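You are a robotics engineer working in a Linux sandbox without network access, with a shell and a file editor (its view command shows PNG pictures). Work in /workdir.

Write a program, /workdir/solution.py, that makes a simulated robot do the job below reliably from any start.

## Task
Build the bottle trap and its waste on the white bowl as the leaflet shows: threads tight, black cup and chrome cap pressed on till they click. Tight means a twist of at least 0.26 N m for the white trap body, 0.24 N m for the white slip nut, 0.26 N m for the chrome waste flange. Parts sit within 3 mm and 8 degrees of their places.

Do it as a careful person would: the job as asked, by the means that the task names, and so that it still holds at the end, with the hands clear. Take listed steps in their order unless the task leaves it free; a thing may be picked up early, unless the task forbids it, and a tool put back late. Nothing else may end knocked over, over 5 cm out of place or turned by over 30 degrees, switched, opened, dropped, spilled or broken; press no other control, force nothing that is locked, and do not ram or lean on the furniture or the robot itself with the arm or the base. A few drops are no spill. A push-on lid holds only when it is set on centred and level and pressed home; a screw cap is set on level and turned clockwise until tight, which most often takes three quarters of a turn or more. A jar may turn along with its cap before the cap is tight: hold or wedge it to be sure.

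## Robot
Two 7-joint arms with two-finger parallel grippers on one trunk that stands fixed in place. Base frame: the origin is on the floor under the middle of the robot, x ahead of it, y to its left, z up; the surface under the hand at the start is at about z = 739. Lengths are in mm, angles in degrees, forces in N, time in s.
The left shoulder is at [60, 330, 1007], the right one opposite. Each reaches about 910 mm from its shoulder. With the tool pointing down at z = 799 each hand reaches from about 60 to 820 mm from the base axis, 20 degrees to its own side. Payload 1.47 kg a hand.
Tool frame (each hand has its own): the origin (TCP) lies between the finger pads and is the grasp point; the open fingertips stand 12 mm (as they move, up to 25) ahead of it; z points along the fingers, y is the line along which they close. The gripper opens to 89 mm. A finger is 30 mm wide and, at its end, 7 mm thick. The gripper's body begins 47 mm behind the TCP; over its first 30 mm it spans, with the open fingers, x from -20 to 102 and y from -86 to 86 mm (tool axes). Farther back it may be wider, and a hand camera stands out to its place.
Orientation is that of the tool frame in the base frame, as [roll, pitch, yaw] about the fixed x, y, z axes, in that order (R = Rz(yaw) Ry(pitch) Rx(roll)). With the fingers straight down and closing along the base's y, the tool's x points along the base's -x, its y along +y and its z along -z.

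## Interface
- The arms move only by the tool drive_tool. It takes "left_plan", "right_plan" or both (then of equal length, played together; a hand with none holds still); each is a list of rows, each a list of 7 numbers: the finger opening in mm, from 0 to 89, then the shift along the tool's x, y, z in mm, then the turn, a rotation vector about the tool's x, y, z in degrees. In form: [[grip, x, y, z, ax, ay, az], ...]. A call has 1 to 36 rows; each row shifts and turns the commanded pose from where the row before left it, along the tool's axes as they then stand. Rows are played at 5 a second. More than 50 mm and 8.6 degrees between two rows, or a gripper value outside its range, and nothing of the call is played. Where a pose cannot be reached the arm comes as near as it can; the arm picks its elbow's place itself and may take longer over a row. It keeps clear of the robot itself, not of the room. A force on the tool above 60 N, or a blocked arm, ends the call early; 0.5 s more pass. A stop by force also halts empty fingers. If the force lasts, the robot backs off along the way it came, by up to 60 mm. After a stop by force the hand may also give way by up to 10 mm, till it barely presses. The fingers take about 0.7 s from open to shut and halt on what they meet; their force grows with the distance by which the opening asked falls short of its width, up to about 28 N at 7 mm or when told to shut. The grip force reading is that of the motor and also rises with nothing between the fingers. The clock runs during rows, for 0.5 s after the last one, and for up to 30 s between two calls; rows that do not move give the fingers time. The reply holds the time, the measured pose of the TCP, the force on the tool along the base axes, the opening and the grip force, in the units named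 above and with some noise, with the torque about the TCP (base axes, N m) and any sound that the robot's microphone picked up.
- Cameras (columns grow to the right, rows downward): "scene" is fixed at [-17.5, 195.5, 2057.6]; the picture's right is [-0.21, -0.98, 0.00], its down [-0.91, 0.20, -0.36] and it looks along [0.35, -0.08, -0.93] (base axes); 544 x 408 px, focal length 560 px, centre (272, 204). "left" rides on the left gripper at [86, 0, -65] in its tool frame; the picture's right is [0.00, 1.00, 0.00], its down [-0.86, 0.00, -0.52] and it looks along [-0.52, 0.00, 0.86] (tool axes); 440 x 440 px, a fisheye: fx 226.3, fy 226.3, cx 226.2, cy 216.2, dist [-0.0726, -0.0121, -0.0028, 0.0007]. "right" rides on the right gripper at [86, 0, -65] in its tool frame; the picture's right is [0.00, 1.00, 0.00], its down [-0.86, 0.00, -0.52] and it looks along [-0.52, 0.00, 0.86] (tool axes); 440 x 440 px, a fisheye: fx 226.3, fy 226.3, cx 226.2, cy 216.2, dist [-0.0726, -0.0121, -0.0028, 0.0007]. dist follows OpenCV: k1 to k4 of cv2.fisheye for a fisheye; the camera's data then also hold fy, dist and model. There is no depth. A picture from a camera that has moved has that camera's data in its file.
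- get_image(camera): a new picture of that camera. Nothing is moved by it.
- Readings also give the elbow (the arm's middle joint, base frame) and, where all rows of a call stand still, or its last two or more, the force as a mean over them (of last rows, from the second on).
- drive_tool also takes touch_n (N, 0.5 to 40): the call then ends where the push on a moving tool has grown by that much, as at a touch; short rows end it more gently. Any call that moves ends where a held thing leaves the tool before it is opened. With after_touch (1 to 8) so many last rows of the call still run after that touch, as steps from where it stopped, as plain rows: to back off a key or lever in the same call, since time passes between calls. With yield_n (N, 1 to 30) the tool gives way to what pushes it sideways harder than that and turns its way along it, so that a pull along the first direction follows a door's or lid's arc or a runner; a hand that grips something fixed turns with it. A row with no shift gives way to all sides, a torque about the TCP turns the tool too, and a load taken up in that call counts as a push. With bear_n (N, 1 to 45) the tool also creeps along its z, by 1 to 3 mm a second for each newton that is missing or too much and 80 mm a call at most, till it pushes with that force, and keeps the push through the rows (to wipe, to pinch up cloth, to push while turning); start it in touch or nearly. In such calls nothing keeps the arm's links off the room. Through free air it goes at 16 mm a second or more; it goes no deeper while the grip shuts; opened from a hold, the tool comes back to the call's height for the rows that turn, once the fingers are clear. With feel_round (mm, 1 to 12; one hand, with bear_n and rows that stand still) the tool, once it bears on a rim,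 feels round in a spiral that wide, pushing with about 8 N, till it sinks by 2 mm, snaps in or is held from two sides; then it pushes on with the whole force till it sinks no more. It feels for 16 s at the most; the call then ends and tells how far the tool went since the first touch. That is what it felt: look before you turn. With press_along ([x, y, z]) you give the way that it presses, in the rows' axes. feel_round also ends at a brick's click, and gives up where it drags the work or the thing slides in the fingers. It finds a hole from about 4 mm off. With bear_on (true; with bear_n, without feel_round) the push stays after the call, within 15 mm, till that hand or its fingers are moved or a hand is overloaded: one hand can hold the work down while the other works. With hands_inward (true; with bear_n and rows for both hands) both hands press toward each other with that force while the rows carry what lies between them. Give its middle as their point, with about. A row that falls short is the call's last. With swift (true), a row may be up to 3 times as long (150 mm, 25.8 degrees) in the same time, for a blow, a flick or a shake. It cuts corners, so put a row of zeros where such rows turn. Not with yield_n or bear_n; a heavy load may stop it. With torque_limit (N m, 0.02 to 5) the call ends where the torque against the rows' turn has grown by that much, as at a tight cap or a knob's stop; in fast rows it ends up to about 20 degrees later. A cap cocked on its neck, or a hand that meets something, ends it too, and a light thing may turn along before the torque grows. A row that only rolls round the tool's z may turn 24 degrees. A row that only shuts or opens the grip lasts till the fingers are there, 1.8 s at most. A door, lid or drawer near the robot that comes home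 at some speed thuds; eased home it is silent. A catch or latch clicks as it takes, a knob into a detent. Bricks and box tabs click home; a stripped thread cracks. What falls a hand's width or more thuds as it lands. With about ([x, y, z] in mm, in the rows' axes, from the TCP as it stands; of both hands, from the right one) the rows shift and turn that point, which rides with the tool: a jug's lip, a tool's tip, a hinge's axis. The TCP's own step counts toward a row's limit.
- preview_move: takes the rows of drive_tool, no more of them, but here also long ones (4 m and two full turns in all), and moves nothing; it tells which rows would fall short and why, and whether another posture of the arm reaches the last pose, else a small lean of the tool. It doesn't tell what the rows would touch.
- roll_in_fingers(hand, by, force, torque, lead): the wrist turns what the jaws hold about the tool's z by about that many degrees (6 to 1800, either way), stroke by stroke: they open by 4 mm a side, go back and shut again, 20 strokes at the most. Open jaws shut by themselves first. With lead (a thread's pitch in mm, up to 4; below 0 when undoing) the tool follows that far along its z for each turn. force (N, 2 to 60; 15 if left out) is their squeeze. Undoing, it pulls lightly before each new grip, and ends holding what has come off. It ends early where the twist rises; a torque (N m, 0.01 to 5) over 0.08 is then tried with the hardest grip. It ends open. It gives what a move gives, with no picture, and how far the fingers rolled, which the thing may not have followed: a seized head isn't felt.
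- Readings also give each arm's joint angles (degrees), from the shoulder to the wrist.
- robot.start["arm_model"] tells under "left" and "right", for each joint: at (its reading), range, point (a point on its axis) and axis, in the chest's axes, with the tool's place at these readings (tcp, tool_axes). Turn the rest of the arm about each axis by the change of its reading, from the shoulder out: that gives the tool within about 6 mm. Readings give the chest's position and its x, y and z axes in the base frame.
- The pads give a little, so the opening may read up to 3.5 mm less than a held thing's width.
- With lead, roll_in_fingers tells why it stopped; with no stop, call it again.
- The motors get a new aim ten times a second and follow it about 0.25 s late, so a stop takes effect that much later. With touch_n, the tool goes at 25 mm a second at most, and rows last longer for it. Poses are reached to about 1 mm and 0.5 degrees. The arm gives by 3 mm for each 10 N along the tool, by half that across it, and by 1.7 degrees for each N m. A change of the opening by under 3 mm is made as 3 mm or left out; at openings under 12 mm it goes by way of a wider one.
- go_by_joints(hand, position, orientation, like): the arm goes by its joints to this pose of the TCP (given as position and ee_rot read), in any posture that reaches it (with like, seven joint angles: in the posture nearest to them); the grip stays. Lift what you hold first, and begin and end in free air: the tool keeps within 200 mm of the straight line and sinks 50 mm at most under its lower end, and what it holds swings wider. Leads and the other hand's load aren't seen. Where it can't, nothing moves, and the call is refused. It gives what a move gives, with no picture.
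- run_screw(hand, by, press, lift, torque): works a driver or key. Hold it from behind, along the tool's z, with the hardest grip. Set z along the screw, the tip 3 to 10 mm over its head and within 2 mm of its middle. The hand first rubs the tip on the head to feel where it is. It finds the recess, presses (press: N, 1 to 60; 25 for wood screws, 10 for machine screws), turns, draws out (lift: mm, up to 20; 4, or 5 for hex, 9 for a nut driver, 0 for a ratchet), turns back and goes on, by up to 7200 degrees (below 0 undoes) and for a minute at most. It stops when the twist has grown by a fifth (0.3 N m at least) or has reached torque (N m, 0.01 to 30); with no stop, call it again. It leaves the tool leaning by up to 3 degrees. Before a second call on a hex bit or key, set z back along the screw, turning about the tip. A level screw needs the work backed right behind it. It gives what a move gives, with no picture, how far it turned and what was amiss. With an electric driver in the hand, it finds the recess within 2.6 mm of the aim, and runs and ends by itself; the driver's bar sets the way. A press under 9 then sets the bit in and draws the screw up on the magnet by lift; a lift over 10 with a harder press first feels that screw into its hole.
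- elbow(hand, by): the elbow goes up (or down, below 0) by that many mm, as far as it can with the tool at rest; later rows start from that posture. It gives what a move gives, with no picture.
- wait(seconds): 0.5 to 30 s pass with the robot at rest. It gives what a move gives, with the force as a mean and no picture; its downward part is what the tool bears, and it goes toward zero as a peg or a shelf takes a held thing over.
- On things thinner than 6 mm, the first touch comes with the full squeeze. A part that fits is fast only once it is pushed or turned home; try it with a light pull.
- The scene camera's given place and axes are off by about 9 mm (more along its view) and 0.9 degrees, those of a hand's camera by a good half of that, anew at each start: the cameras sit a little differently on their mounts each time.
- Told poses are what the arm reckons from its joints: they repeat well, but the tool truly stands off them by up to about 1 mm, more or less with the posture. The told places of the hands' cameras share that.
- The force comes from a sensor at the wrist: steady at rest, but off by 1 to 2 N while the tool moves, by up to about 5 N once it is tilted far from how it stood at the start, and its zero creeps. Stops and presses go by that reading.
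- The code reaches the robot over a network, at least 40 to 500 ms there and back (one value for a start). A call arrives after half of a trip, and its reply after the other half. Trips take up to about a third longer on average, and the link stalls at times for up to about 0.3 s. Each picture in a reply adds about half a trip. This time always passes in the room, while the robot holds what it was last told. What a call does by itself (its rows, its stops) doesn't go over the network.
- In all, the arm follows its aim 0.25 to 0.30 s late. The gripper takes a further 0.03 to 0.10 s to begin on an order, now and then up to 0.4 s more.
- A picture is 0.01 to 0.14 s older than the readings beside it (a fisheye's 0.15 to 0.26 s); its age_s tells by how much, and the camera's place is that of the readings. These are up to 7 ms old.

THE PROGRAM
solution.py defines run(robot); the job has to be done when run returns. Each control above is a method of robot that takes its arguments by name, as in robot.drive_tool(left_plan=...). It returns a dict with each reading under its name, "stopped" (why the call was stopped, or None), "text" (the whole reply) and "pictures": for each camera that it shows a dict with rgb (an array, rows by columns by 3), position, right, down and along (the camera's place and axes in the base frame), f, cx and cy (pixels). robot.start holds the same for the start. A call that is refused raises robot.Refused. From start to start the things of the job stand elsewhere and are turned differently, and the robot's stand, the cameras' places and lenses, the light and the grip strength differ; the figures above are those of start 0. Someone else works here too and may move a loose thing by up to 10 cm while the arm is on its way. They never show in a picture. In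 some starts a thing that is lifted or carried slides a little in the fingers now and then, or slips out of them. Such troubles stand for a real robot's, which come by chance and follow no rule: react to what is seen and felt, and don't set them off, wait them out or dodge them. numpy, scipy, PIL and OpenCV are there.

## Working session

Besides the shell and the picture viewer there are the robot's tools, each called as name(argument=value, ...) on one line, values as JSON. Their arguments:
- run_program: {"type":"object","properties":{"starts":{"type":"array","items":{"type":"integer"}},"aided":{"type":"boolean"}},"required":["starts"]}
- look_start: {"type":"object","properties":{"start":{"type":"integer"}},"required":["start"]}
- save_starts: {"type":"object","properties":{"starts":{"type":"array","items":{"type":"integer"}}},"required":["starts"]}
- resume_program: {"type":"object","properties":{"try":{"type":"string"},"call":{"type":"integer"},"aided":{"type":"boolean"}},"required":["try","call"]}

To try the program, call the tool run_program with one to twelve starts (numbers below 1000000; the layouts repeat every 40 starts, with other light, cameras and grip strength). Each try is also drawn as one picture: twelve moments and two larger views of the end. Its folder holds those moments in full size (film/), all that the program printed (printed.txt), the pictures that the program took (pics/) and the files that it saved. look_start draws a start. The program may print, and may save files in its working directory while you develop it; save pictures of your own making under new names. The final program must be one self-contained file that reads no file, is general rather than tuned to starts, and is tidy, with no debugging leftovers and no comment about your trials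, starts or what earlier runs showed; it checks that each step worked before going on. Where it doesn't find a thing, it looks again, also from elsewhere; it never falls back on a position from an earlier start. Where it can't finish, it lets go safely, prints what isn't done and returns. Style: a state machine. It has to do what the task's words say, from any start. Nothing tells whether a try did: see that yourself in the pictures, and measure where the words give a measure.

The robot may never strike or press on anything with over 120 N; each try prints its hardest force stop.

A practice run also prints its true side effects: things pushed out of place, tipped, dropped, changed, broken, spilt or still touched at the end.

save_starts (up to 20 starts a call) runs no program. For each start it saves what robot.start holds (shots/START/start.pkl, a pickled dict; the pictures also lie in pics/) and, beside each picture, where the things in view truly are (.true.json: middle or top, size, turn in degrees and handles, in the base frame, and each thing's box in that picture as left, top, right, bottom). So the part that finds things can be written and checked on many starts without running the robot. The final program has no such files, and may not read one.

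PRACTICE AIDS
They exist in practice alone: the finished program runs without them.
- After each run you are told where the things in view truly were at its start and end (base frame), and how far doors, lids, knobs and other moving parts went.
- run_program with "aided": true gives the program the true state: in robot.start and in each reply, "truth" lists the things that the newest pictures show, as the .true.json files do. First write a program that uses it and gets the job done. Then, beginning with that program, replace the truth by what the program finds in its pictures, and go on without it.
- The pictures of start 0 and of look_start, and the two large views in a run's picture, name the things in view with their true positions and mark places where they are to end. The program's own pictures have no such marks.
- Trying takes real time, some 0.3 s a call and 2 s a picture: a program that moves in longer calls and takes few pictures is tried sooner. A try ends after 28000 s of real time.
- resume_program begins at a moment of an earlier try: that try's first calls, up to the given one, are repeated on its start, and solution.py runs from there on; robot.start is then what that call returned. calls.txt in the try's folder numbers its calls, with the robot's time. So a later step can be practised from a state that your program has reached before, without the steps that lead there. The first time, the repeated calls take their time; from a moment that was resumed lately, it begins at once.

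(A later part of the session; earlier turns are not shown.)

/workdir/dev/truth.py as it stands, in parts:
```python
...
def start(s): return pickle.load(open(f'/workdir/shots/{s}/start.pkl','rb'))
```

View /workdir/dev/m0.png

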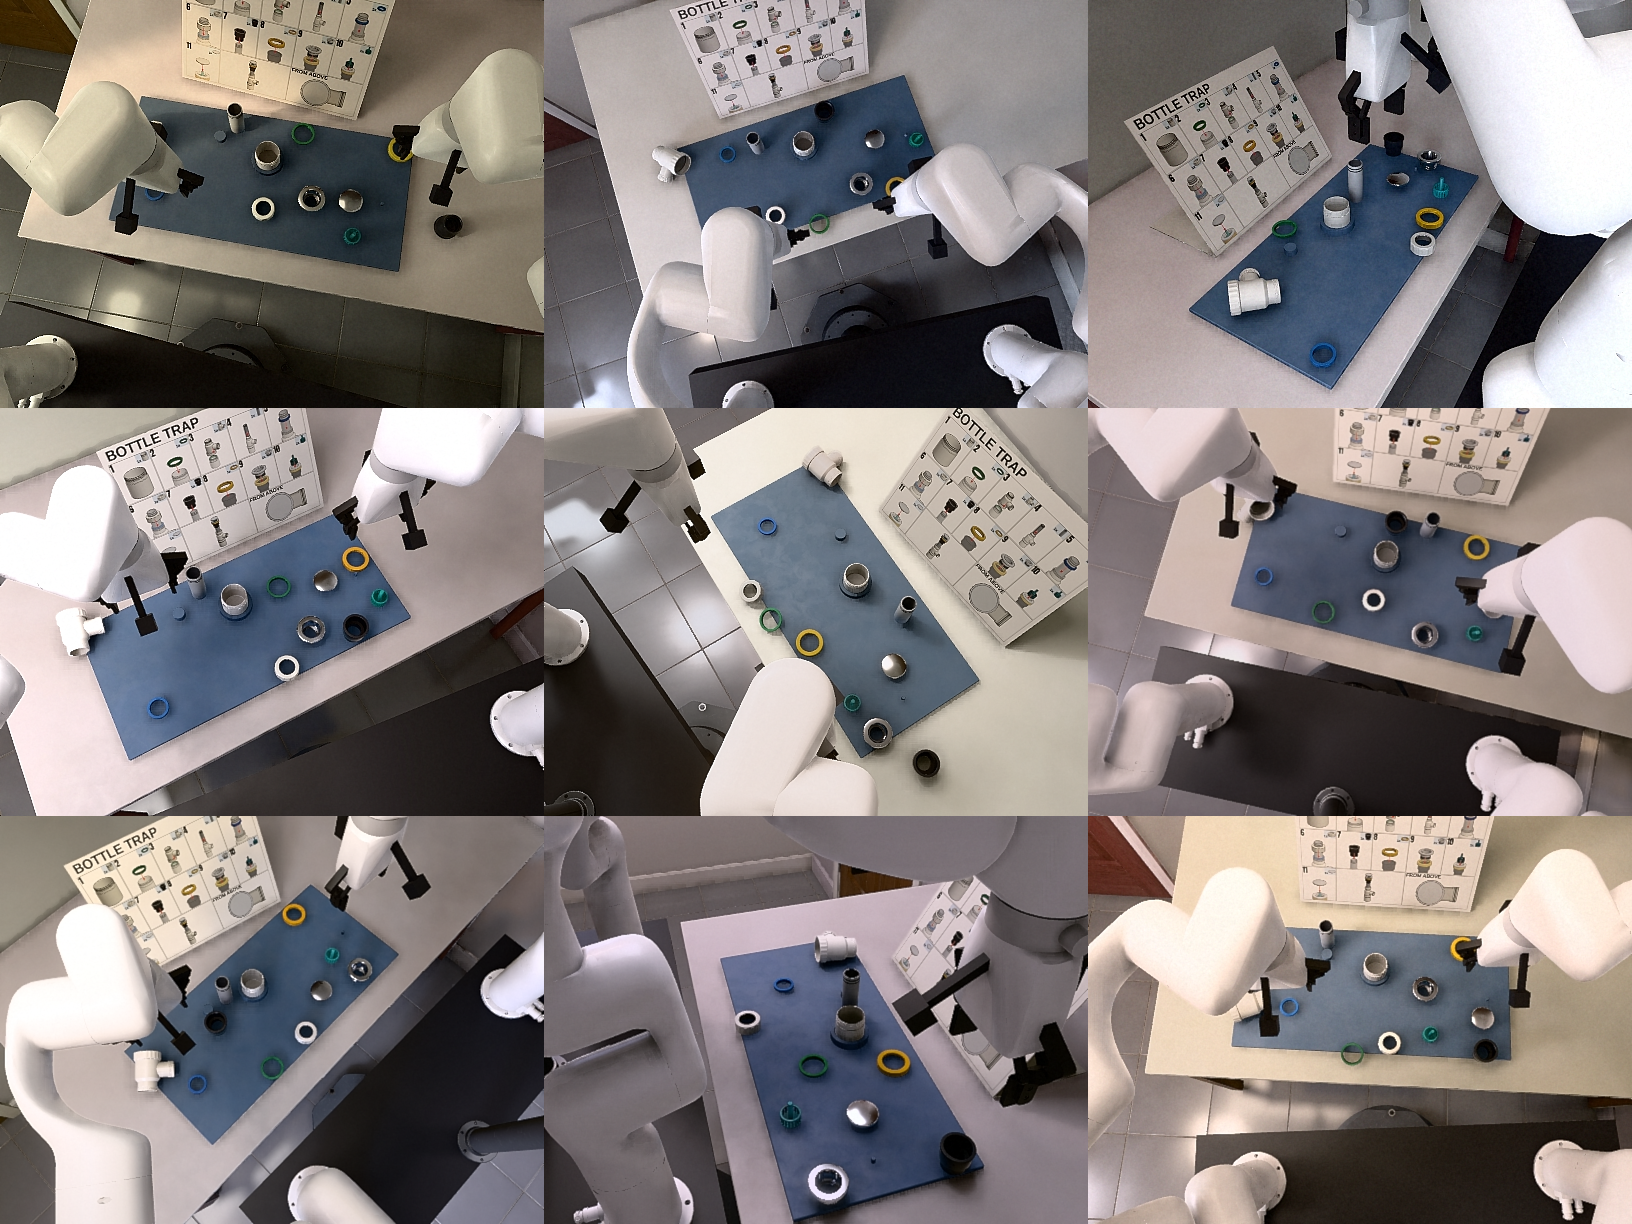

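View /workdir/dev/leaf0.png

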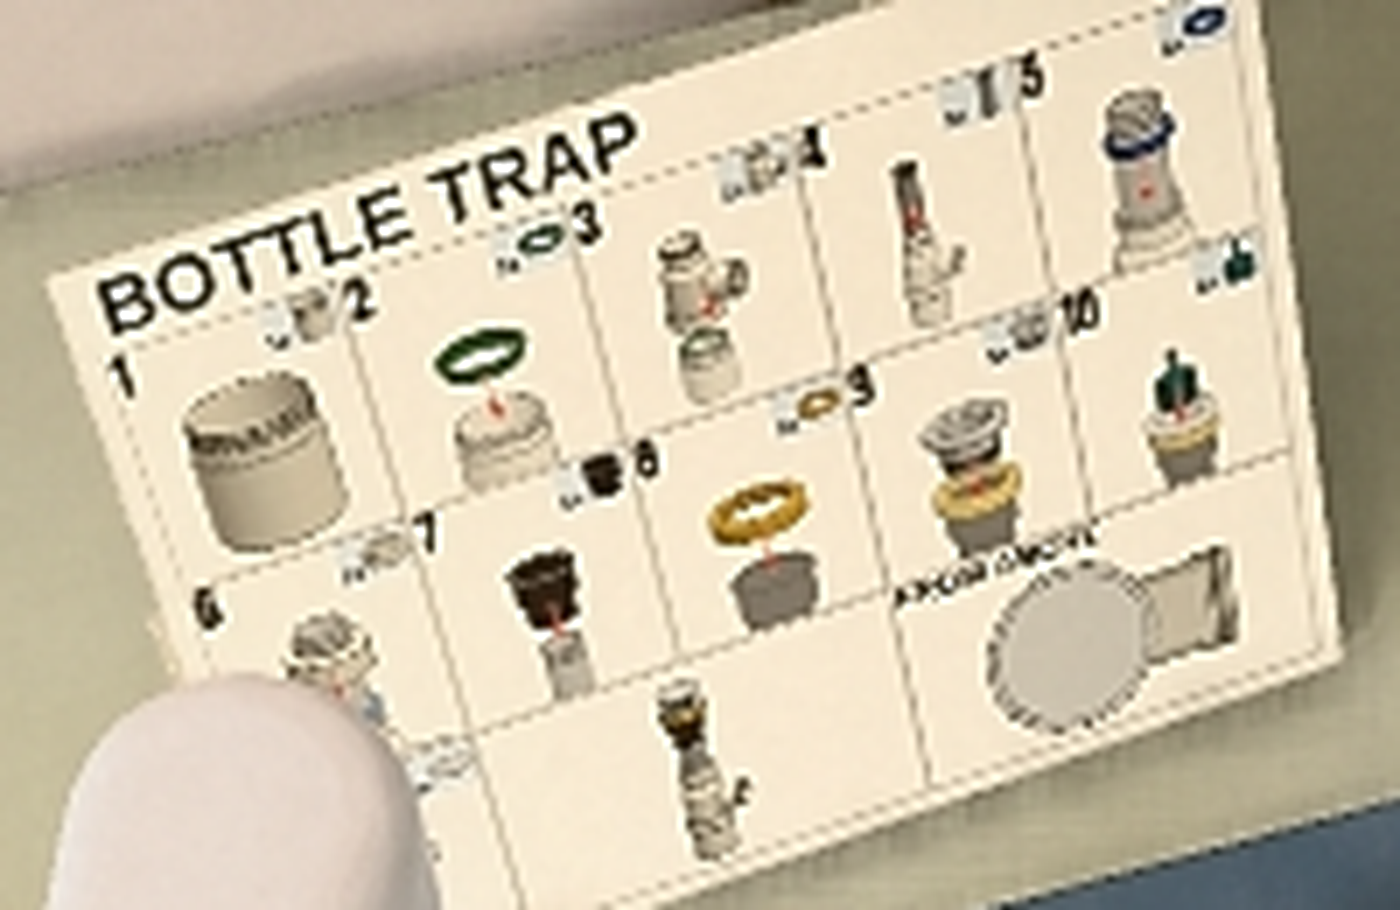

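```bash
cd /workdir; cat > dev/lib0.py <<'E'
import numpy as np, cv2, time, pickle, os
from scipy.spatial.transform import Rotation as Rot
def unit(v):
    v=np.asarray(v,float); return v/np.linalg.norm(v)
def rz(a): return Rot.from_euler('z',a,degrees=True).as_matrix()
def ry(a): return Rot.from_euler('y',a,degrees=True).as_matrix()
def rx(a): return Rot.from_euler('x',a,degrees=True).as_matrix()
DOWN=np.diag([-1.,1.,-1.])
CAM=np.array([86.,0,-65]); CAMDIR=unit([-0.517,0,0.856])
class Bot:
    def __init__(s,robot):
        s.r=robot; s.last=robot.start; s.grip={h:(89. if s.last[h+'_finger_gap']>86 else s.last[h+'_finger_gap']) for h in('left','right')}
        s.T={}; s.note(robot.start)
    def note(s,r):
        if 'left_position' in r: s.last=r
        t=r.get('truth')
        if t:
            if isinstance(t,dict): t=t.get('things',[])
            for x in t: s.T[x['name']]=x
        return r
    def pose(s,h):
        return np.array(s.last[h+'_position'],float),Rot.from_euler('xyz',s.last[h+'_ee_rot'],degrees=True).as_matrix()
    def rows(s,h,p,R,grip=None,step=45,ang=8):
        p0,R0=s.pose(h)
        if R is None: R=R0
        if grip is not None: s.grip[h]=grip
        rv=Rot.from_matrix(R0.T@R).as_rotvec()
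        n=int(max(1,np.ceil(np.linalg.norm(p-p0)/step),np.ceil(np.degrees(np.linalg.norm(rv))/ang)))
        out=[]
        for i in range(n):
            Ri=R0@Rot.from_rotvec(rv*i/n).as_matrix()
            out.append([float(s.grip[h])]+[float(x) for x in Ri.T@(p-p0)/n]+[float(x) for x in np.degrees(rv)/n])
        return out
    def drive(s,h,rows,**kw):
        return s.note(s.r.drive_tool(**{h+'_plan':rows},**kw))
    def move(s,h,p,R=None,grip=None,step=45,ang=8,**kw):
        rows=s.rows(h,np.asarray(p,float),R,grip,step,ang)
        for i in range(0,len(rows),36):
            r=s.drive(h,rows[i:i+36],**kw)
            if r['stopped']: print('STOP',r['stopped']); break
        p1,R1=s.pose(h)
        e=np.linalg.norm(p1-p); ea=0 if R is None else np.degrees(Rot.from_matrix(R1.T@R).magnitude())
        if (e>3 or ea>2) and not r['stopped']: print('SHORT',h,p,p1,ea,r['text'][:400])
        return r
    def pic(s,h):
        r=s.note(s.r.get_image(camera=h)); return r['pictures'][h]
    def look(s,h,pt,R,d):
        s.move(h,np.asarray(pt,float)-R@(CAM+CAMDIR*d),R)
        return s.pic(h)
E
cat > dev/e1.py <<'E'
def run(robot):
    b=Bot(robot)
    print(os.getcwd(), [k for k in robot.start], dir(robot))
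    print(robot.start.get('truth'))
    r=b.move('left',[380,380,1050],DOWN); print(r['text']); print(list(r), list(r['pictures']))
    r=robot.preview_move(right_plan=[[89,0,0,0,0,0,90]]*4); print(r)
    for y in (220,130,40,-50):
        for x,z in ((735,945),(700,880)):
            b.move('right',[x,y,z],ry(-28)@DOWN)
            r=robot.get_image(camera='right')
    print(r['text'],list(r))
    b.move('right',[500,-150,1000],DOWN)
    b.pic('scene')
E
cat dev/lib0.py dev/e1.py > solution.py
```

```text
(no output)
```

run_program(starts=[0], aided=true)

```text
start 0: the program ran to its end; ended at 19 s after 20 calls; force stops 0; side effects: none; picture: runs/004_start0/film.png
truly, at the start (base frame, mm): green bowl seal middle [332.0, 131.0, 749.0], turned 86.0 degrees; grey inlet pipe middle [509.0, 232.0, 795.0], turned 62.0 degrees; blue cone washer middle [361.0, 342.0, 752.0], turned 65.0 degrees; yellow basin gasket middle [536.0, -248.0, 744.0], turned -176.0 degrees; teal hair catcher middle [516.0, -26.0, 770.0], turned 24.0 degrees; white trap body middle [442.0, 362.0, 772.0], turned 174.0 degrees; white slip nut middle [581.0, -93.0, 758.0], turned 29.0 degrees; black waste cup middle [457.0, 126.0, 771.0], turned -26.0 degrees; chrome waste flange middle [413.0, -41.0, 764.0], turned 24.0 degrees; chrome waste cap middle [416.0, -202.0, 757.0], turned 111.0 degrees; white trap bowl middle [539.0, 106.0, 776.0], turned -86.0 degrees; trap parts board middle [494.0, 103.0, 751.0], turned -86.0 degrees
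truly, at the end (base frame, mm): green bowl seal middle [332.0, 131.0, 749.0], turned 86.0 degrees; grey inlet pipe middle [509.0, 232.0, 795.0], turned 62.0 degrees; blue cone washer middle [361.0, 342.0, 752.0], turned 65.0 degrees; yellow basin gasket middle [536.0, -248.0, 744.0], turned -176.0 degrees; teal hair catcher middle [516.0, -26.0, 770.0], turned 24.0 degrees; white trap body middle [442.0, 362.0, 772.0], turned 174.0 degrees; white slip nut middle [581.0, -93.0, 758.0], turned 29.0 degrees; black waste cup middle [457.0, 126.0, 771.0], turned -26.0 degrees; chrome waste flange middle [413.0, -41.0, 764.0], turned 24.0 degrees; chrome waste cap middle [416.0, -202.0, 757.0], turned 111.0 degrees; white trap bowl middle [539.0, 106.0, 776.0], turned -86.0 degrees; trap parts board middle [494.0, 103.0, 751.0], turned -86.0 degrees; trap leaflet middle [788.0, 65.0, 871.0], turned -81.0 degrees
0]}, {'name': 'white trap body', 'centre': [442.0, 362.0, 772.0], 'size': [87.0, 59.0, 84.0], 'yaw': 174.0, 'tilt': 95, 'foot_top_z': [732.0, 812.0]}, {'name': 'white slip nut', 'centre': [581.0, -93.0, 758.0], 'size': [50.0, 50.0, 20.0], 'yaw': 29.0, 'tilt': 0, 'foot_top_z': [748.0, 768.0]}, {'name': 'black waste cup', 'centre': [457.0, 126.0, 771.0], 'size': [52.0, 52.0, 46.0], 'yaw': -26.0, 'tilt': 0, 'foot_top_z': [748.0, 794.0]}, {'name': 'chrome waste flange', 'centre': [413.0, -41.0, 764.0], 'size': [58.0, 58.0, 32.0], 'yaw': 24.0, 'tilt': 0, 'foot_top_z': [748.0, 780.0]}, {'name': 'chrome waste cap', 'centre': [416.0, -202.0, 757.0], 'size': [52.0, 52.0, 19.0], 'yaw': 111.0, 'tilt': 0, 'foot_top_z': [748.0, 766.0]}, {'name': 'white trap bowl', 'centre': [539.0, 106.0, 776.0], 'size': [54.0, 54.0, 56.0], 'yaw': -86.0, 'tilt': 0, 'foot_top_z': [748.0, 804.0]},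 {'name': 'trap parts board', 'centre': [494.0, 103.0, 751.0], 'size': [640.0, 300.0, 25.0], 'yaw': -86.0, 'tilt': 0, 'foot_top_z': [739.0, 764.0]}], 'pictures': {}}
SHORT right [735, 220, 945] [671.  141.4 963.2] 6.00083251389391 time_s: 4.4
left_position: [379.8, 380.3, 1049.9]
left_ee_rot: [-180.0, 0.0, -179.9]
left_contact_force: [0.0, 0.1, 0.2]
left_wrist_torque: [-0.01, -0.01, 0.0]
left_finger_gap: 88.8
left_finger_force: 0.2
left_joint angles: [57.8, -50.0, -44.2, 129.1, -32.3, 91.1, -154.9]
left_elbow: [-16.0, 518.9, 1224.2]
right_position: [671.0, 141.4, 963.2]
right_ee_rot: [179.9, 22.0, 180.0]
right_contact_force
SHORT right [700, 220, 880] [672.5 143.7 959.3] 5.601023575900001 time_s: 5.6
left_position: [379.8, 380.2, 1049.9]
left_ee_rot: [-180.0, 0.0, -179.9]
left_contact_force: [0.0, -0.1, 0.2]
left_wrist_torque: [0.01, 0.0, 0.0]
left_finger_gap: 88.8
left_finger_force: 0.0
left_joint angles: [57.8, -50.0, -44.2, 129.1, -32.3, 91.2, -154.9]
left_elbow: [-16.0, 518.9, 1224.2]
right_position: [672.5, 143.7, 959.3]
right_ee_rot: [179.9, 22.4, 179.9]
right_contact_force: 
SHORT right [735, 130, 945] [676.5 141.7 957.7] 5.099999999999997 time_s: 6.8
left_position: [379.7, 380.3, 1049.9]
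left_ee_rot: [-180.0, 0.0, -179.9]
left_contact_force: [0.0, 0.0, 0.3]
left_wrist_torque: [0.01, -0.01, 0.0]
left_finger_gap: 88.8
left_finger_force: 0.0
left_joint angles: [57.8, -50.0, -44.2, 129.1, -32.3, 91.2, -154.9]
left_elbow: [-16.0, 518.9, 1224.2]
right_position: [676.5, 141.7, 957.7]
right_ee_rot: [180.0, 22.9, 180.0]
right_contact_force:
taken ['stopped', 'text', 'taken', 'truth', 'pictures']
```

```bash
cd /workdir; ls runs/004_start0 runs/004_start0/pics; cut -c1-1200 runs/004_start0/printed.txt | head -60; cat runs/004_start0/calls.txt | cut -c1-200
```

```text
runs/004_start0:
calls.txt
film
film.png
pics
printed.txt
solution.py

runs/004_start0/pics:
000_left.json
000_left.png
000_right.json
000_right.png
000_scene.json
000_scene.png
004_right.json
004_right.png
007_right.json
007_right.png
009_right.json
009_right.png
011_right.json
011_right.png
014_right.json
014_right.png
016_right.json
016_right.png
018_right.json
018_right.png
021_right.json
021_right.png
023_scene.json
023_scene.png
/workdir/runs/004_start0 ['stopped', 'text', 'time_s', 'left_position', 'left_ee_rot', 'left_contact_force', 'left_wrist_torque', 'left_finger_gap', 'left_finger_force', 'left_joint angles', 'left_elbow', 'right_position', 'right_ee_rot', 'right_contact_force', 'right_wrist_torque', 'right_finger_gap', 'right_finger_force', 'right_joint angles', 'right_elbow', 'chest position', 'chest axes', 'truth', 'pictures', 'arm_model'] ['Refused', '__class__', '__copy__', '__deepcopy__', '__delattr__', '__dict__', '__dir__', '__doc__', '__eq__', '__firstlineno__', '__format__', '__ge__', '__getattr__', '__getattribute__', '__getstate__', '__gt__', '__hash__', '__init__', '__init_subclass__', '__le__', '__lt__', '__module__', '__ne__', '__new__', '__reduce__', '__reduce_ex__', '__repr__',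 '__setattr__', '__sizeof__', '__static_attributes__', '__str__', '__subclasshook__', '__weakref__', '_answer', '_n', 'start']
[{'name': 'green bowl seal', 'centre': [332.0, 131.0, 749.0], 'size': [52.0, 52.0, 9.0], 'yaw': 86.0, 'tilt': 16, 'foot_top_z': [737.0, 762.0]}, {'name': 'grey inlet pipe', 'centre': [509.0, 232.0, 795.0], 'size': [32.0, 32.0, 95.0], 'yaw': 62.0, 'tilt': 0, 'foot_top_z': [748.0, 843.0]}, {'name': 'blue cone washer', 'centre': [361.0, 342.0, 752.0], 'size': [42.0, 42.0, 9.0], 'yaw': 65.0, 'tilt': 0, 'foot_top_z': [748.0, 757.0]}, {'name': 'yellow basin gasket', 'centre': [536.0, -248.0, 744.0], 'size': [58.0, 58.0, 11.0], 'yaw': -176.0, 'tilt': 0, 'foot_top_z': [739.0, 750.0]}, {'name': 'teal hair catcher', 'centre': [516.0, -26.0, 770.0], 'size': [34.0, 34.0, 44.0], 'yaw': 24.0, 'tilt': 0, 'foot_top_z': [748.0, 792.0]}, {'name': 'white trap body', 'centre': [442.0, 362.0, 772.0], 'size': [87.0, 59.0, 84.0], 'yaw': 174.0, 'tilt': 95, 'foot_top_z': [732.0, 812.0]}, {'name': 'white slip nut', 'centre': [581.0, -93.0, 758.0], 'size': [50.0, 50.0, 20.0], 'yaw': 29.0, 'tilt': 0, 'foot_top_z': [748.0, 768.0]}, {'name': 'black waste cup', 'centre': [457.0, 126.0, 771.0], 'size': [52.0, 52.0, 46.0], 'yaw': -26.0, 'tilt': 0, 'foot_top_z': [748.0, 794.0]}, {'name': 'chrome waste flange', 'cen
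time_s: 1.4
left_position: [379.0, 380.4, 1049.6]
left_ee_rot: [-179.8, 0.1, -180.0]
left_contact_force: [-0.2, -0.3, 0.5]
left_wrist_torque: [0.03, -0.02, 0.01]
left_finger_gap: 88.8
left_finger_force: 0.0
left_joint angles: [57.7, -50.2, -44.3, 129.2, -32.3, 91.1, -155.0]
left_elbow: [-16.0, 520.1, 1223.1]
right_position: [437.4, -151.4, 1032.8]
right_ee_rot: [-180.0, 0.0, 180.0]
right_contact_force: [0.0, -0.2, -0.1]
right_wrist_torque: [0.03, -0.01, 0.0]
right_finger_gap: 88.8
right_finger_force: 0.0
right_joint angles: [66.0, -15.0, -36.3, 118.5, -9.2, 73.9, -146.8]
right_elbow: [73.9, -375.0, 1301.1]
left joints allow a turn about the tool's z of: [70.0, -360.0]
chest position: [-0.4, -0.1, 1007.1]
chest axes: [[1.0, 0.0, 0.0001], [0.0, 1.0, 0.0001], [-0.0001, -0.0001, 1.0]]
['stopped', 'text', 'time_s', 'left_position', 'left_ee_rot', 'left_contact_force', 'left_wrist_torque', 'left_finger_gap', 'left_finger_force', 'left_joint angles', 'left_elbow', 'right_position', 'right_ee_rot', 'right_contact_force', 'right_wrist_torque', 'right_finger_gap', 'right_finger_force', 'right_joint angles', 'right_elbow', "left joints allow a turn about the tool's z of", 'chest position', 'chest axes', 'truth', 'pictures'] []
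{'stopped': None, 'text': 'every row is in reach', 'every row is in reach': '', 'truth': [{'name': 'green bowl seal', 'centre': [332.0, 131.0, 749.0], 'size': [52.0, 52.0, 9.0], 'yaw': 86.0, 'tilt': 16, 'foot_top_z': [737.0, 762.0]}, {'name': 'grey inlet pipe', 'centre': [509.0, 232.0, 795.0], 'size': [32.0, 32.0, 95.0], 'yaw': 62.0, 'tilt': 0, 'foot_top_z': [748.0, 843.0]}, {'name': 'blue cone washer', 'centre': [361.0, 342.0, 752.0], 'size': [42.0, 42.0, 9.0], 'yaw': 65.0, 'tilt': 0, 'foot_top_z': [748.0, 757.0]}, {'name': 'yellow basin gasket', 'centre': [536.0, -248.0, 744.0], 'size': [58.0, 58.0, 11.0], 'yaw': -176.0, 'tilt': 0, 'foot_top_z': [739.0, 750.0]}, {'name': 'teal hair catcher', 'centre': [516.0, -26.0, 770.0], 'size': [34.0, 34.0, 44.0], 'yaw': 24.0, 'tilt': 0, 'foot_top_z': [748.0, 792.0]}, {'name': 'white trap body', 'centre': [442.0, 362.0, 772.0], 'size': [87.0, 59.0, 84.0], 'yaw': 174.0, 'tilt': 95, 'foot_top_z': [732.0, 812.0]}, {'name': 'white slip nut', 'centre': [581.0, -93.0, 758.0], 'size': [50.0, 50.0, 20.0], 'yaw': 29.0, 'tilt': 0, 'foot_top_z': [748.0, 768.0]}, {'name': 'black waste cup', 'centre': [457.0, 126.0, 771.0], 'size': [52.0, 52.0, 46.0], 'ya
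SHORT right [735, 220, 945] [671.  141.4 963.2] 6.00083251389391 time_s: 4.4
left_position: [379.8, 380.3, 1049.9]
left_ee_rot: [-180.0, 0.0, -179.9]
left_contact_force: [0.0, 0.1, 0.2]
left_wrist_torque: [-0.01, -0.01, 0.0]
left_finger_gap: 88.8
left_finger_force: 0.2
left_joint angles: [57.8, -50.0, -44.2, 129.1, -32.3, 91.1, -154.9]
left_elbow: [-16.0, 518.9, 1224.2]
right_position: [671.0, 141.4, 963.2]
right_ee_rot: [179.9, 22.0, 180.0]
right_contact_force
SHORT right [700, 220, 880] [672.5 143.7 959.3] 5.601023575900001 time_s: 5.6
left_position: [379.8, 380.2, 1049.9]
left_ee_rot: [-180.0, 0.0, -179.9]
left_contact_force: [0.0, -0.1, 0.2]
left_wrist_torque: [0.01, 0.0, 0.0]
left_finger_gap: 88.8
left_finger_force: 0.0
left_joint angles: [57.8, -50.0, -44.2, 129.1, -32.3, 91.2, -154.9]
left_elbow: [-16.0, 518.9, 1224.2]
right_position: [672.5, 143.7, 959.3]
right_ee_rot: [179.9, 22.4, 179.9]
right_contact_force: 
SHORT right [735, 130, 945] [676.5 141.7 957.7] 5.099999999999997 time_s: 6.8
left_position: [379.7, 380.3, 1049.9]
left_ee_rot: [-180.0, 0.0, -179.9]
left_contact_force: [0.0, 0.0, 0.3]
left_wrist_torque: [0.01, -0.01, 0.0]
left_finger_gap: 88.8
left_finger_force: 0.0
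left_joint angles: [57.8, -50.0, -44.2, 129.1, -32.3, 91.2, -154.9]
left_elbow: [-16.0, 518.9, 1224.2]
right_position: [676.5, 141.7, 957.7]
right_ee_rot: [180.0, 22.9, 180.0]
right_contact_force:
1 1.4 s drive_tool
2 1.6 s preview_move
3 4.4 s drive_tool
4 4.6 s get_image
5 5.6 s drive_tool
6 5.8 s get_image
7 6.8 s drive_tool
8 7.1 s get_image
9 8.5 s drive_tool
10 8.7 s get_image
11 10.9 s drive_tool
12 11.1 s get_image
13 12.5 s drive_tool
14 12.7 s get_image
15 14.3 s drive_tool
16 14.5 s get_image
17 16.5 s drive_tool
18 16.7 s get_image
19 18.7 s drive_tool
20 18.9 s get_image
```

View /workdir/runs/004_start0/film.png

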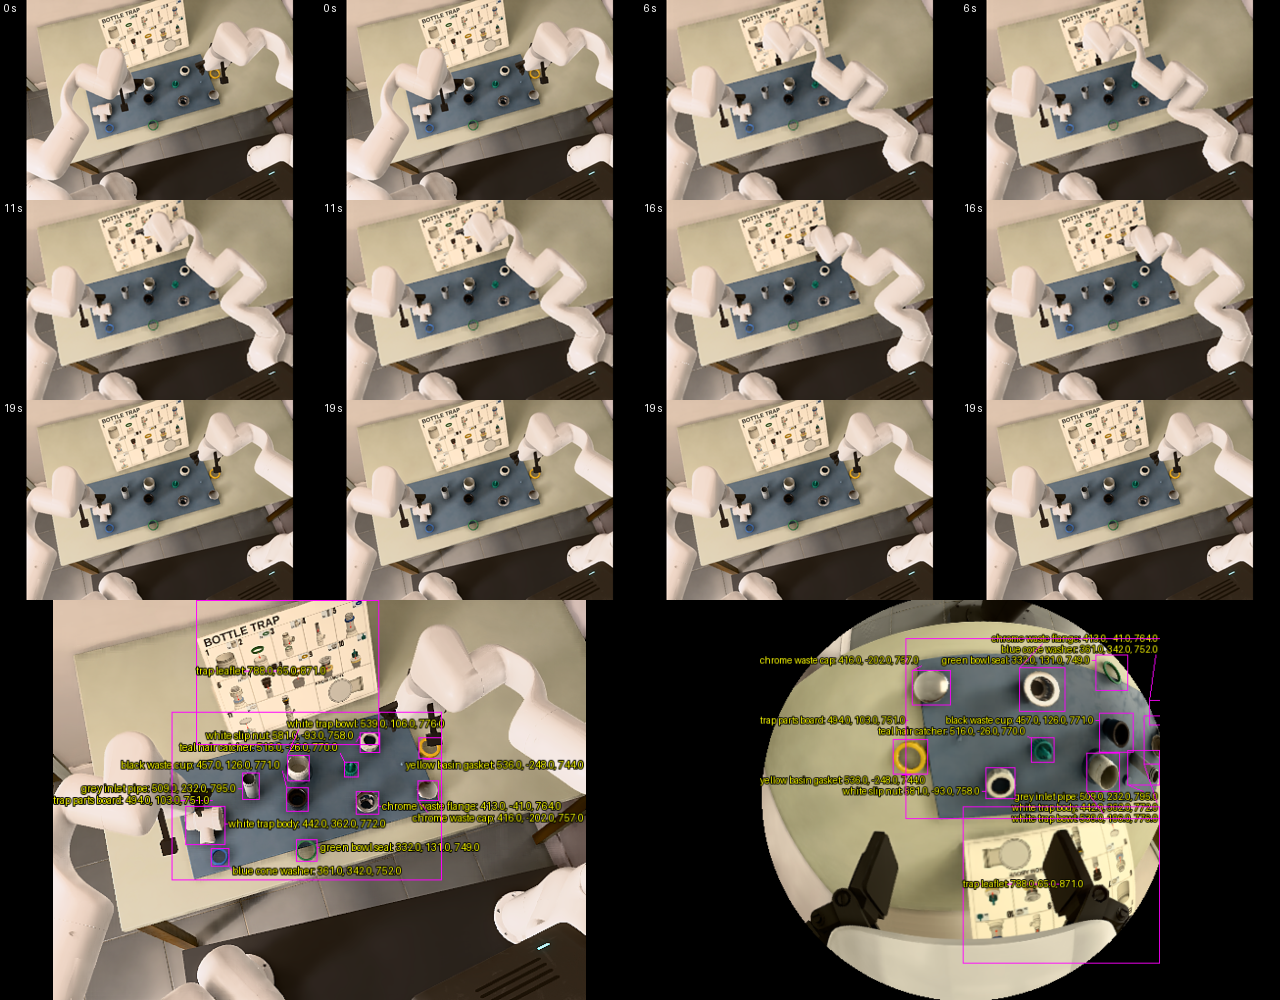

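```bash
cd /workdir; cat > dev/mont.py <<'E'
import sys,numpy as np
from PIL import Image, ImageDraw
# mont.py out cols scale rot files...
out,cols,sc,rot=sys.argv[1],int(sys.argv[2]),float(sys.argv[3]),int(sys.argv[4]); fs=sys.argv[5:]
crop=None
if fs[0].startswith('crop='): crop=[int(x) for x in fs[0][5:].split(',')]; fs=fs[1:]
ims=[]
for f in fs:
    im=Image.open(f).convert('RGB')
    if crop: im=im.crop(crop)
    im=im.rotate(rot).resize((int(im.width*sc),int(im.height*sc)),Image.BICUBIC)
    ImageDraw.Draw(im).text((2,2),f.replace('runs/','').replace('pics/','')[-32:],fill=(255,255,0)); ims.append(im)
w=max(i.width for i in ims);h=max(i.height for i in ims)
M=Image.new('RGB',(w*cols,h*((len(ims)+cols-1)//cols)))
for k,i in enumerate(ims): M.paste(i,(k%cols*w,k//cols*h))
M.save(out)
E
python3 dev/mont.py dev/v.png 2 2 180 runs/004_start0/pics/{004,011,014,016}_right.png
```

```text
(no output)
```

View /workdir/dev/v.png

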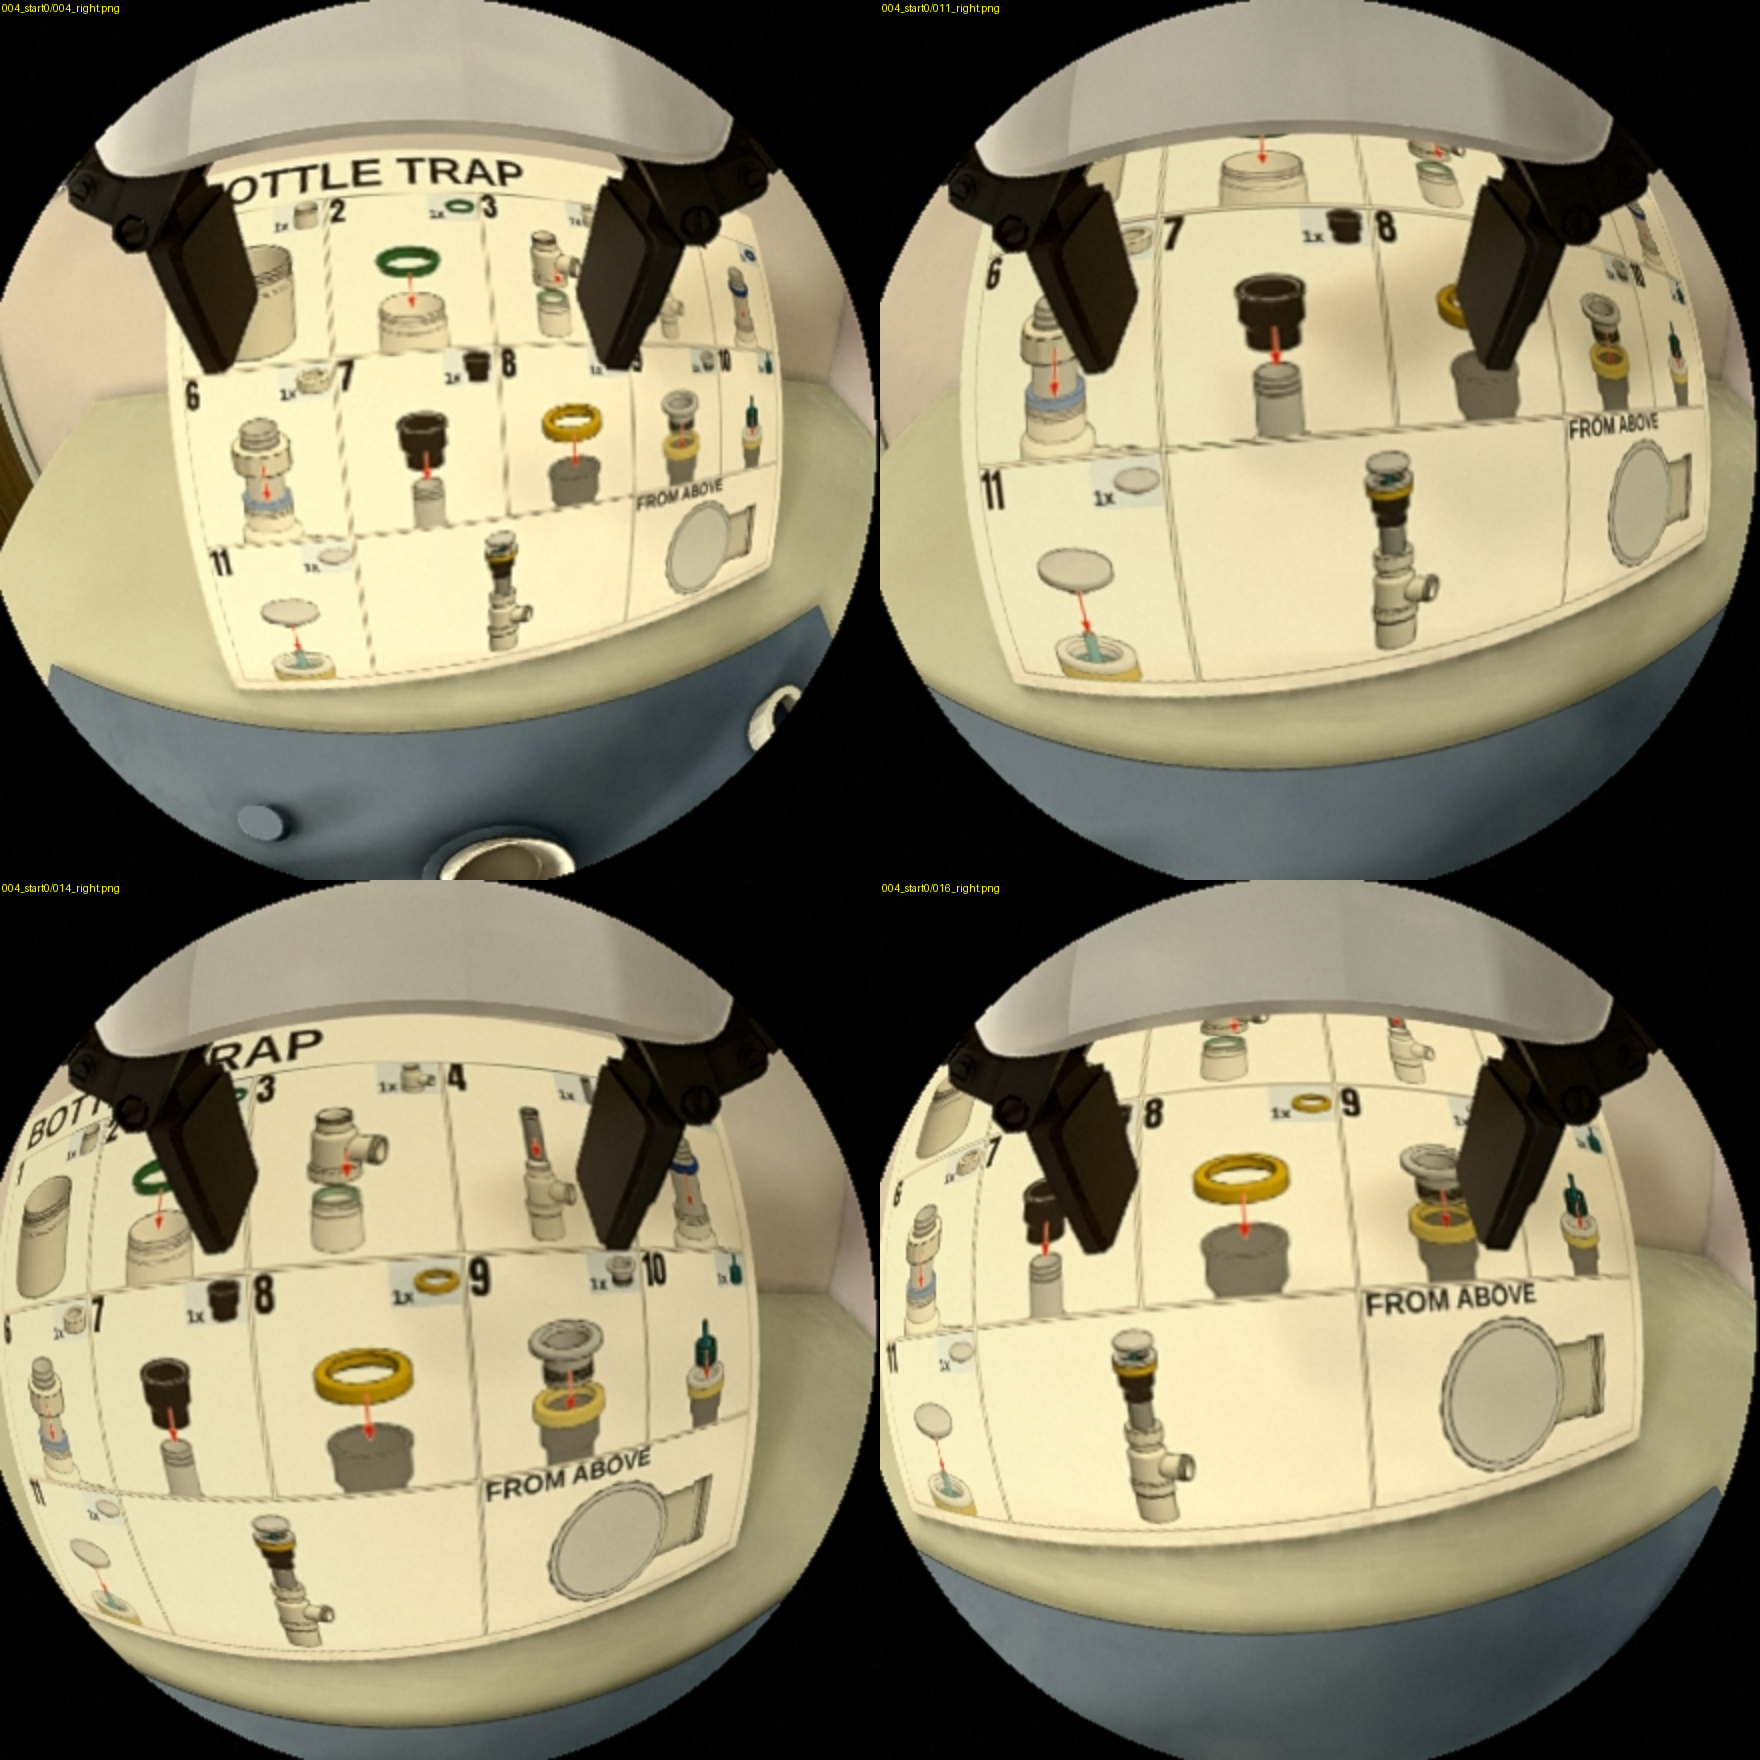

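```bash
cd /workdir; cat > dev/e2.py <<'E'
def run(robot):
    b=Bot(robot)
    T=dict(b.T)
    b.move('left',[380,400,1050],DOWN)
    for g in (89,75,62,50,40,30,15,0):
        b.move('right',[500,-120,780],DOWN,grip=g); b.drive('right',[[g,0,0,0,0,0,0]]*2)
        r=b.move('right',[500,-120,750],DOWN,step=1,touch_n=3)
        print(g,r['right_finger_gap'],r['right_position'],r['right_contact_force'],r['stopped'],r['time_s'])
        r=b.note(robot.wait(seconds=0.5)); print('   ',r['right_position'],r['right_contact_force'])
        b.move('right',[500,-120,780],DOWN)
        b.pic('right')
    b.move('right',[500,-120,900],DOWN)
    for h,names in (('right',['chrome waste cap','yellow basin gasket','white slip nut','teal hair catcher','chrome waste flange','white trap bowl','black waste cup','green bowl seal']),('left',['grey inlet pipe','blue cone washer','white trap body'])):
        for n in names:
            t=T[n]; c=np.array(t['centre']); top=t['foot_top_z'][1]
            b.move(h,[c[0],c[1],880],DOWN,grip=89)
            b.move(h,[c[0],c[1],top+15],DOWN,grip=89); b.pic(h); print(n,robot._n)
            b.move(h,[c[0],c[1],880],DOWN,grip=89)
        if h=='right': b.move('right',[400,-250,1000],DOWN)
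    c=np.array(T['white trap body']['centre'])
    for yaw in (0,60,120,180,240,-60):
        b.look('left',c,rz(yaw)@DOWN,150)
    b.move('left',[380,400,1050],DOWN)
E
cat dev/lib0.py dev/e2.py > solution.py
```

```text
(no output)
```

run_program(starts=[0], aided=true)

```text
start 0: the program ran to its end; ended at 137 s after 108 calls; force stops 0; side effects: none; picture: runs/005_start0/film.png
truly, at the start (base frame, mm): green bowl seal middle [332.0, 131.0, 749.0], turned 86.0 degrees; grey inlet pipe middle [509.0, 232.0, 795.0], turned 62.0 degrees; blue cone washer middle [361.0, 342.0, 752.0], turned 65.0 degrees; yellow basin gasket middle [536.0, -248.0, 744.0], turned -176.0 degrees; teal hair catcher middle [516.0, -26.0, 770.0], turned 24.0 degrees; white trap body middle [442.0, 362.0, 772.0], turned 174.0 degrees; white slip nut middle [581.0, -93.0, 758.0], turned 29.0 degrees; black waste cup middle [457.0, 126.0, 771.0], turned -26.0 degrees; chrome waste flange middle [413.0, -41.0, 764.0], turned 24.0 degrees; chrome waste cap middle [416.0, -202.0, 757.0], turned 111.0 degrees; white trap bowl middle [539.0, 106.0, 776.0], turned -86.0 degrees; trap parts board middle [494.0, 103.0, 751.0], turned -86.0 degrees
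truly, at the end (base frame, mm): green bowl seal middle [332.0, 131.0, 749.0], turned 86.0 degrees; grey inlet pipe middle [509.0, 232.0, 795.0], turned 62.0 degrees; blue cone washer middle [361.0, 342.0, 752.0], turned 65.0 degrees; yellow basin gasket middle [536.0, -248.0, 744.0], turned -176.0 degrees; teal hair catcher middle [516.0, -26.0, 770.0], turned 24.0 degrees; white trap body middle [442.0, 362.0, 772.0], turned 174.0 degrees; white slip nut middle [581.0, -93.0, 758.0], turned 29.0 degrees; black waste cup middle [457.0, 126.0, 771.0], turned -26.0 degrees; chrome waste flange middle [413.0, -41.0, 764.0], turned 24.0 degrees; chrome waste cap middle [416.0, -202.0, 757.0], turned 111.0 degrees; white trap bowl middle [539.0, 106.0, 776.0], turned -86.0 degrees; trap parts board middle [494.0, 103.0, 751.0], turned -86.0 degrees
 much as was asked; the commanded pose now lies on the row's line, as far along as the tool got 23.6
    [500.7, -119.6, 770.7] [-0.1, -0.1, 0.4]
STOP stopped in row 11 (right hand): the force on the tool changed by as much as was asked; the commanded pose now lies on the row's line, as far along as the tool got
50 50.1 [499.9, -119.0, 770.8] [0.0, 0.0, 0.2] stopped in row 11 (right hand): the force on the tool changed by as much as was asked; the commanded pose now lies on the row's line, as far along as the tool got 30.9
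    [499.9, -119.0, 770.8] [0.0, -0.1, 0.2]
STOP stopped in row 10 (right hand): the force on the tool changed by as much as was asked; the commanded pose now lies on the row's line, as far along as the tool got
40 40.0 [500.4, -119.7, 772.1] [0.1, 0.0, 0.2] stopped in row 10 (right hand): the force on the tool changed by as much as was asked; the commanded pose now lies on the row's line, as far along as the tool got 38.3
    [500.4, -119.7, 772.1] [-0.2, 0.0, 0.3]
STOP stopped in row 10 (right hand): the force on the tool changed by as much as was asked; the commanded pose now lies on the row's line, as far along as the tool got
30 30.0 [500.3, -119.7, 772.7] [-0.1, 0.0, 0.3] stopped in row 10 (right hand): the force on the tool changed by as much as was asked; the commanded pose now lies on the row's line, as far along as the tool got 46.0
    [500.2, -119.7, 772.7] [0.1, -0.1, 0.3]
STOP stopped in row 10 (right hand): the force on the tool changed by as much as was asked; the commanded pose now lies on the row's line, as far along as the tool got
15 14.8 [499.9, -120.5, 773.1] [-0.2, 0.1, 0.2] stopped in row 10 (right hand): the force on the tool changed by as much as was asked; the commanded pose now lies on the row's line, as far along as the tool got 53.3
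    [499.8, -120.5, 773.1] [0.1, -0.1, 0.3]
STOP stopped in row 10 (right hand): the force on the tool changed by as much as was asked; the commanded pose now lies on the row's line, as far along as the tool got
0 0.0 [500.3, -120.3, 772.3] [0.0, 0.1, 0.3] stopped in row 10 (right hand): the force on the tool changed by as much as was asked; the commanded pose now lies on the row's line, as far along as the tool got 60.6
    [500.3, -120.3, 772.3] [0.1, 0.0, 0.1]
chrome waste cap 54
yellow basin gasket 58
white slip nut 62
teal hair catcher 66
chrome waste flange 70
white trap bowl 74
black waste cup 78
green bowl seal 82
grey inlet pipe 87
blue cone washer 91
white trap body 95
```

```bash
cd /workdir; d=$(ls -d runs/* | tail -1); cut -c1-200 $d/printed.txt | head -40; ls $d/pics/*.png | xargs -n1 basename | tr '\n' ' '
```

```text
STOP stopped in row 12 (right hand): the force on the tool changed by as much as was asked; the commanded pose now lies on the row's line, as far along as the tool got
89 88.8 [499.8, -119.9, 769.8] [0.0, 0.1, 0.1] stopped in row 12 (right hand): the force on the tool changed by as much as was asked; the commanded pose now lies on the row's line, as far along as the
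    [499.9, -119.8, 769.9] [0.1, 0.2, 0.0]
STOP stopped in row 8 (right hand): the force on the tool changed by as much as was asked; the commanded pose now lies on the row's line, as far along as the tool got
75 74.8 [500.3, -119.6, 775.1] [-0.1, 0.1, 0.7] stopped in row 8 (right hand): the force on the tool changed by as much as was asked; the commanded pose now lies on the row's line, as far along as the
    [500.4, -119.5, 775.1] [-0.2, -0.1, 0.4]
STOP stopped in row 13 (right hand): the force on the tool changed by as much as was asked; the commanded pose now lies on the row's line, as far along as the tool got
62 62.0 [500.7, -119.6, 770.7] [-0.4, -0.1, 0.8] stopped in row 13 (right hand): the force on the tool changed by as much as was asked; the commanded pose now lies on the row's line, as far along as t
    [500.7, -119.6, 770.7] [-0.1, -0.1, 0.4]
STOP stopped in row 11 (right hand): the force on the tool changed by as much as was asked; the commanded pose now lies on the row's line, as far along as the tool got
50 50.1 [499.9, -119.0, 770.8] [0.0, 0.0, 0.2] stopped in row 11 (right hand): the force on the tool changed by as much as was asked; the commanded pose now lies on the row's line, as far along as the
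    [499.9, -119.0, 770.8] [0.0, -0.1, 0.2]
STOP stopped in row 10 (right hand): the force on the tool changed by as much as was asked; the commanded pose now lies on the row's line, as far along as the tool got
40 40.0 [500.4, -119.7, 772.1] [0.1, 0.0, 0.2] stopped in row 10 (right hand): the force on the tool changed by as much as was asked; the commanded pose now lies on the row's line, as far along as the
    [500.4, -119.7, 772.1] [-0.2, 0.0, 0.3]
STOP stopped in row 10 (right hand): the force on the tool changed by as much as was asked; the commanded pose now lies on the row's line, as far along as the tool got
30 30.0 [500.3, -119.7, 772.7] [-0.1, 0.0, 0.3] stopped in row 10 (right hand): the force on the tool changed by as much as was asked; the commanded pose now lies on the row's line, as far along as th
    [500.2, -119.7, 772.7] [0.1, -0.1, 0.3]
STOP stopped in row 10 (right hand): the force on the tool changed by as much as was asked; the commanded pose now lies on the row's line, as far along as the tool got
15 14.8 [499.9, -120.5, 773.1] [-0.2, 0.1, 0.2] stopped in row 10 (right hand): the force on the tool changed by as much as was asked; the commanded pose now lies on the row's line, as far along as th
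    [499.8, -120.5, 773.1] [0.1, -0.1, 0.3]
STOP stopped in row 10 (right hand): the force on the tool changed by as much as was asked; the commanded pose now lies on the row's line, as far along as the tool got
0 0.0 [500.3, -120.3, 772.3] [0.0, 0.1, 0.3] stopped in row 10 (right hand): the force on the tool changed by as much as was asked; the commanded pose now lies on the row's line, as far along as the t
    [500.3, -120.3, 772.3] [0.1, 0.0, 0.1]
chrome waste cap 54
yellow basin gasket 58
white slip nut 62
teal hair catcher 66
chrome waste flange 70
white trap bowl 74
black waste cup 78
green bowl seal 82
grey inlet pipe 87
blue cone washer 91
white trap body 95
000_left.png 000_right.png 000_scene.png 009_right.png 016_right.png 023_right.png 030_right.png 037_right.png 044_right.png 051_right.png 058_right.png 063_right.png 068_right.png 073_right.png 078_right.png 082_right.png 087_right.png 092_right.png 097_right.png 103_left.png 108_left.png 112_left.png 116_left.png 118_left.png 121_left.png 123_left.png 125_left.png 128_left.png 
```

```bash
cd /workdir; python3 dev/mont.py dev/v.png 4 2.2 180 crop=126,130,326,330 runs/005_start0/pics/{063,068,073,078,082,087,092,097}_right.png runs/005_start0/pics/{103,108,112}_left.png;  python3 dev/mont.py dev/v2.png 3 2.6 180 crop=126,116,326,316 runs/005_start0/pics/{116,118,121,123,125,128}_left.png
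```

```text
(no output)
```

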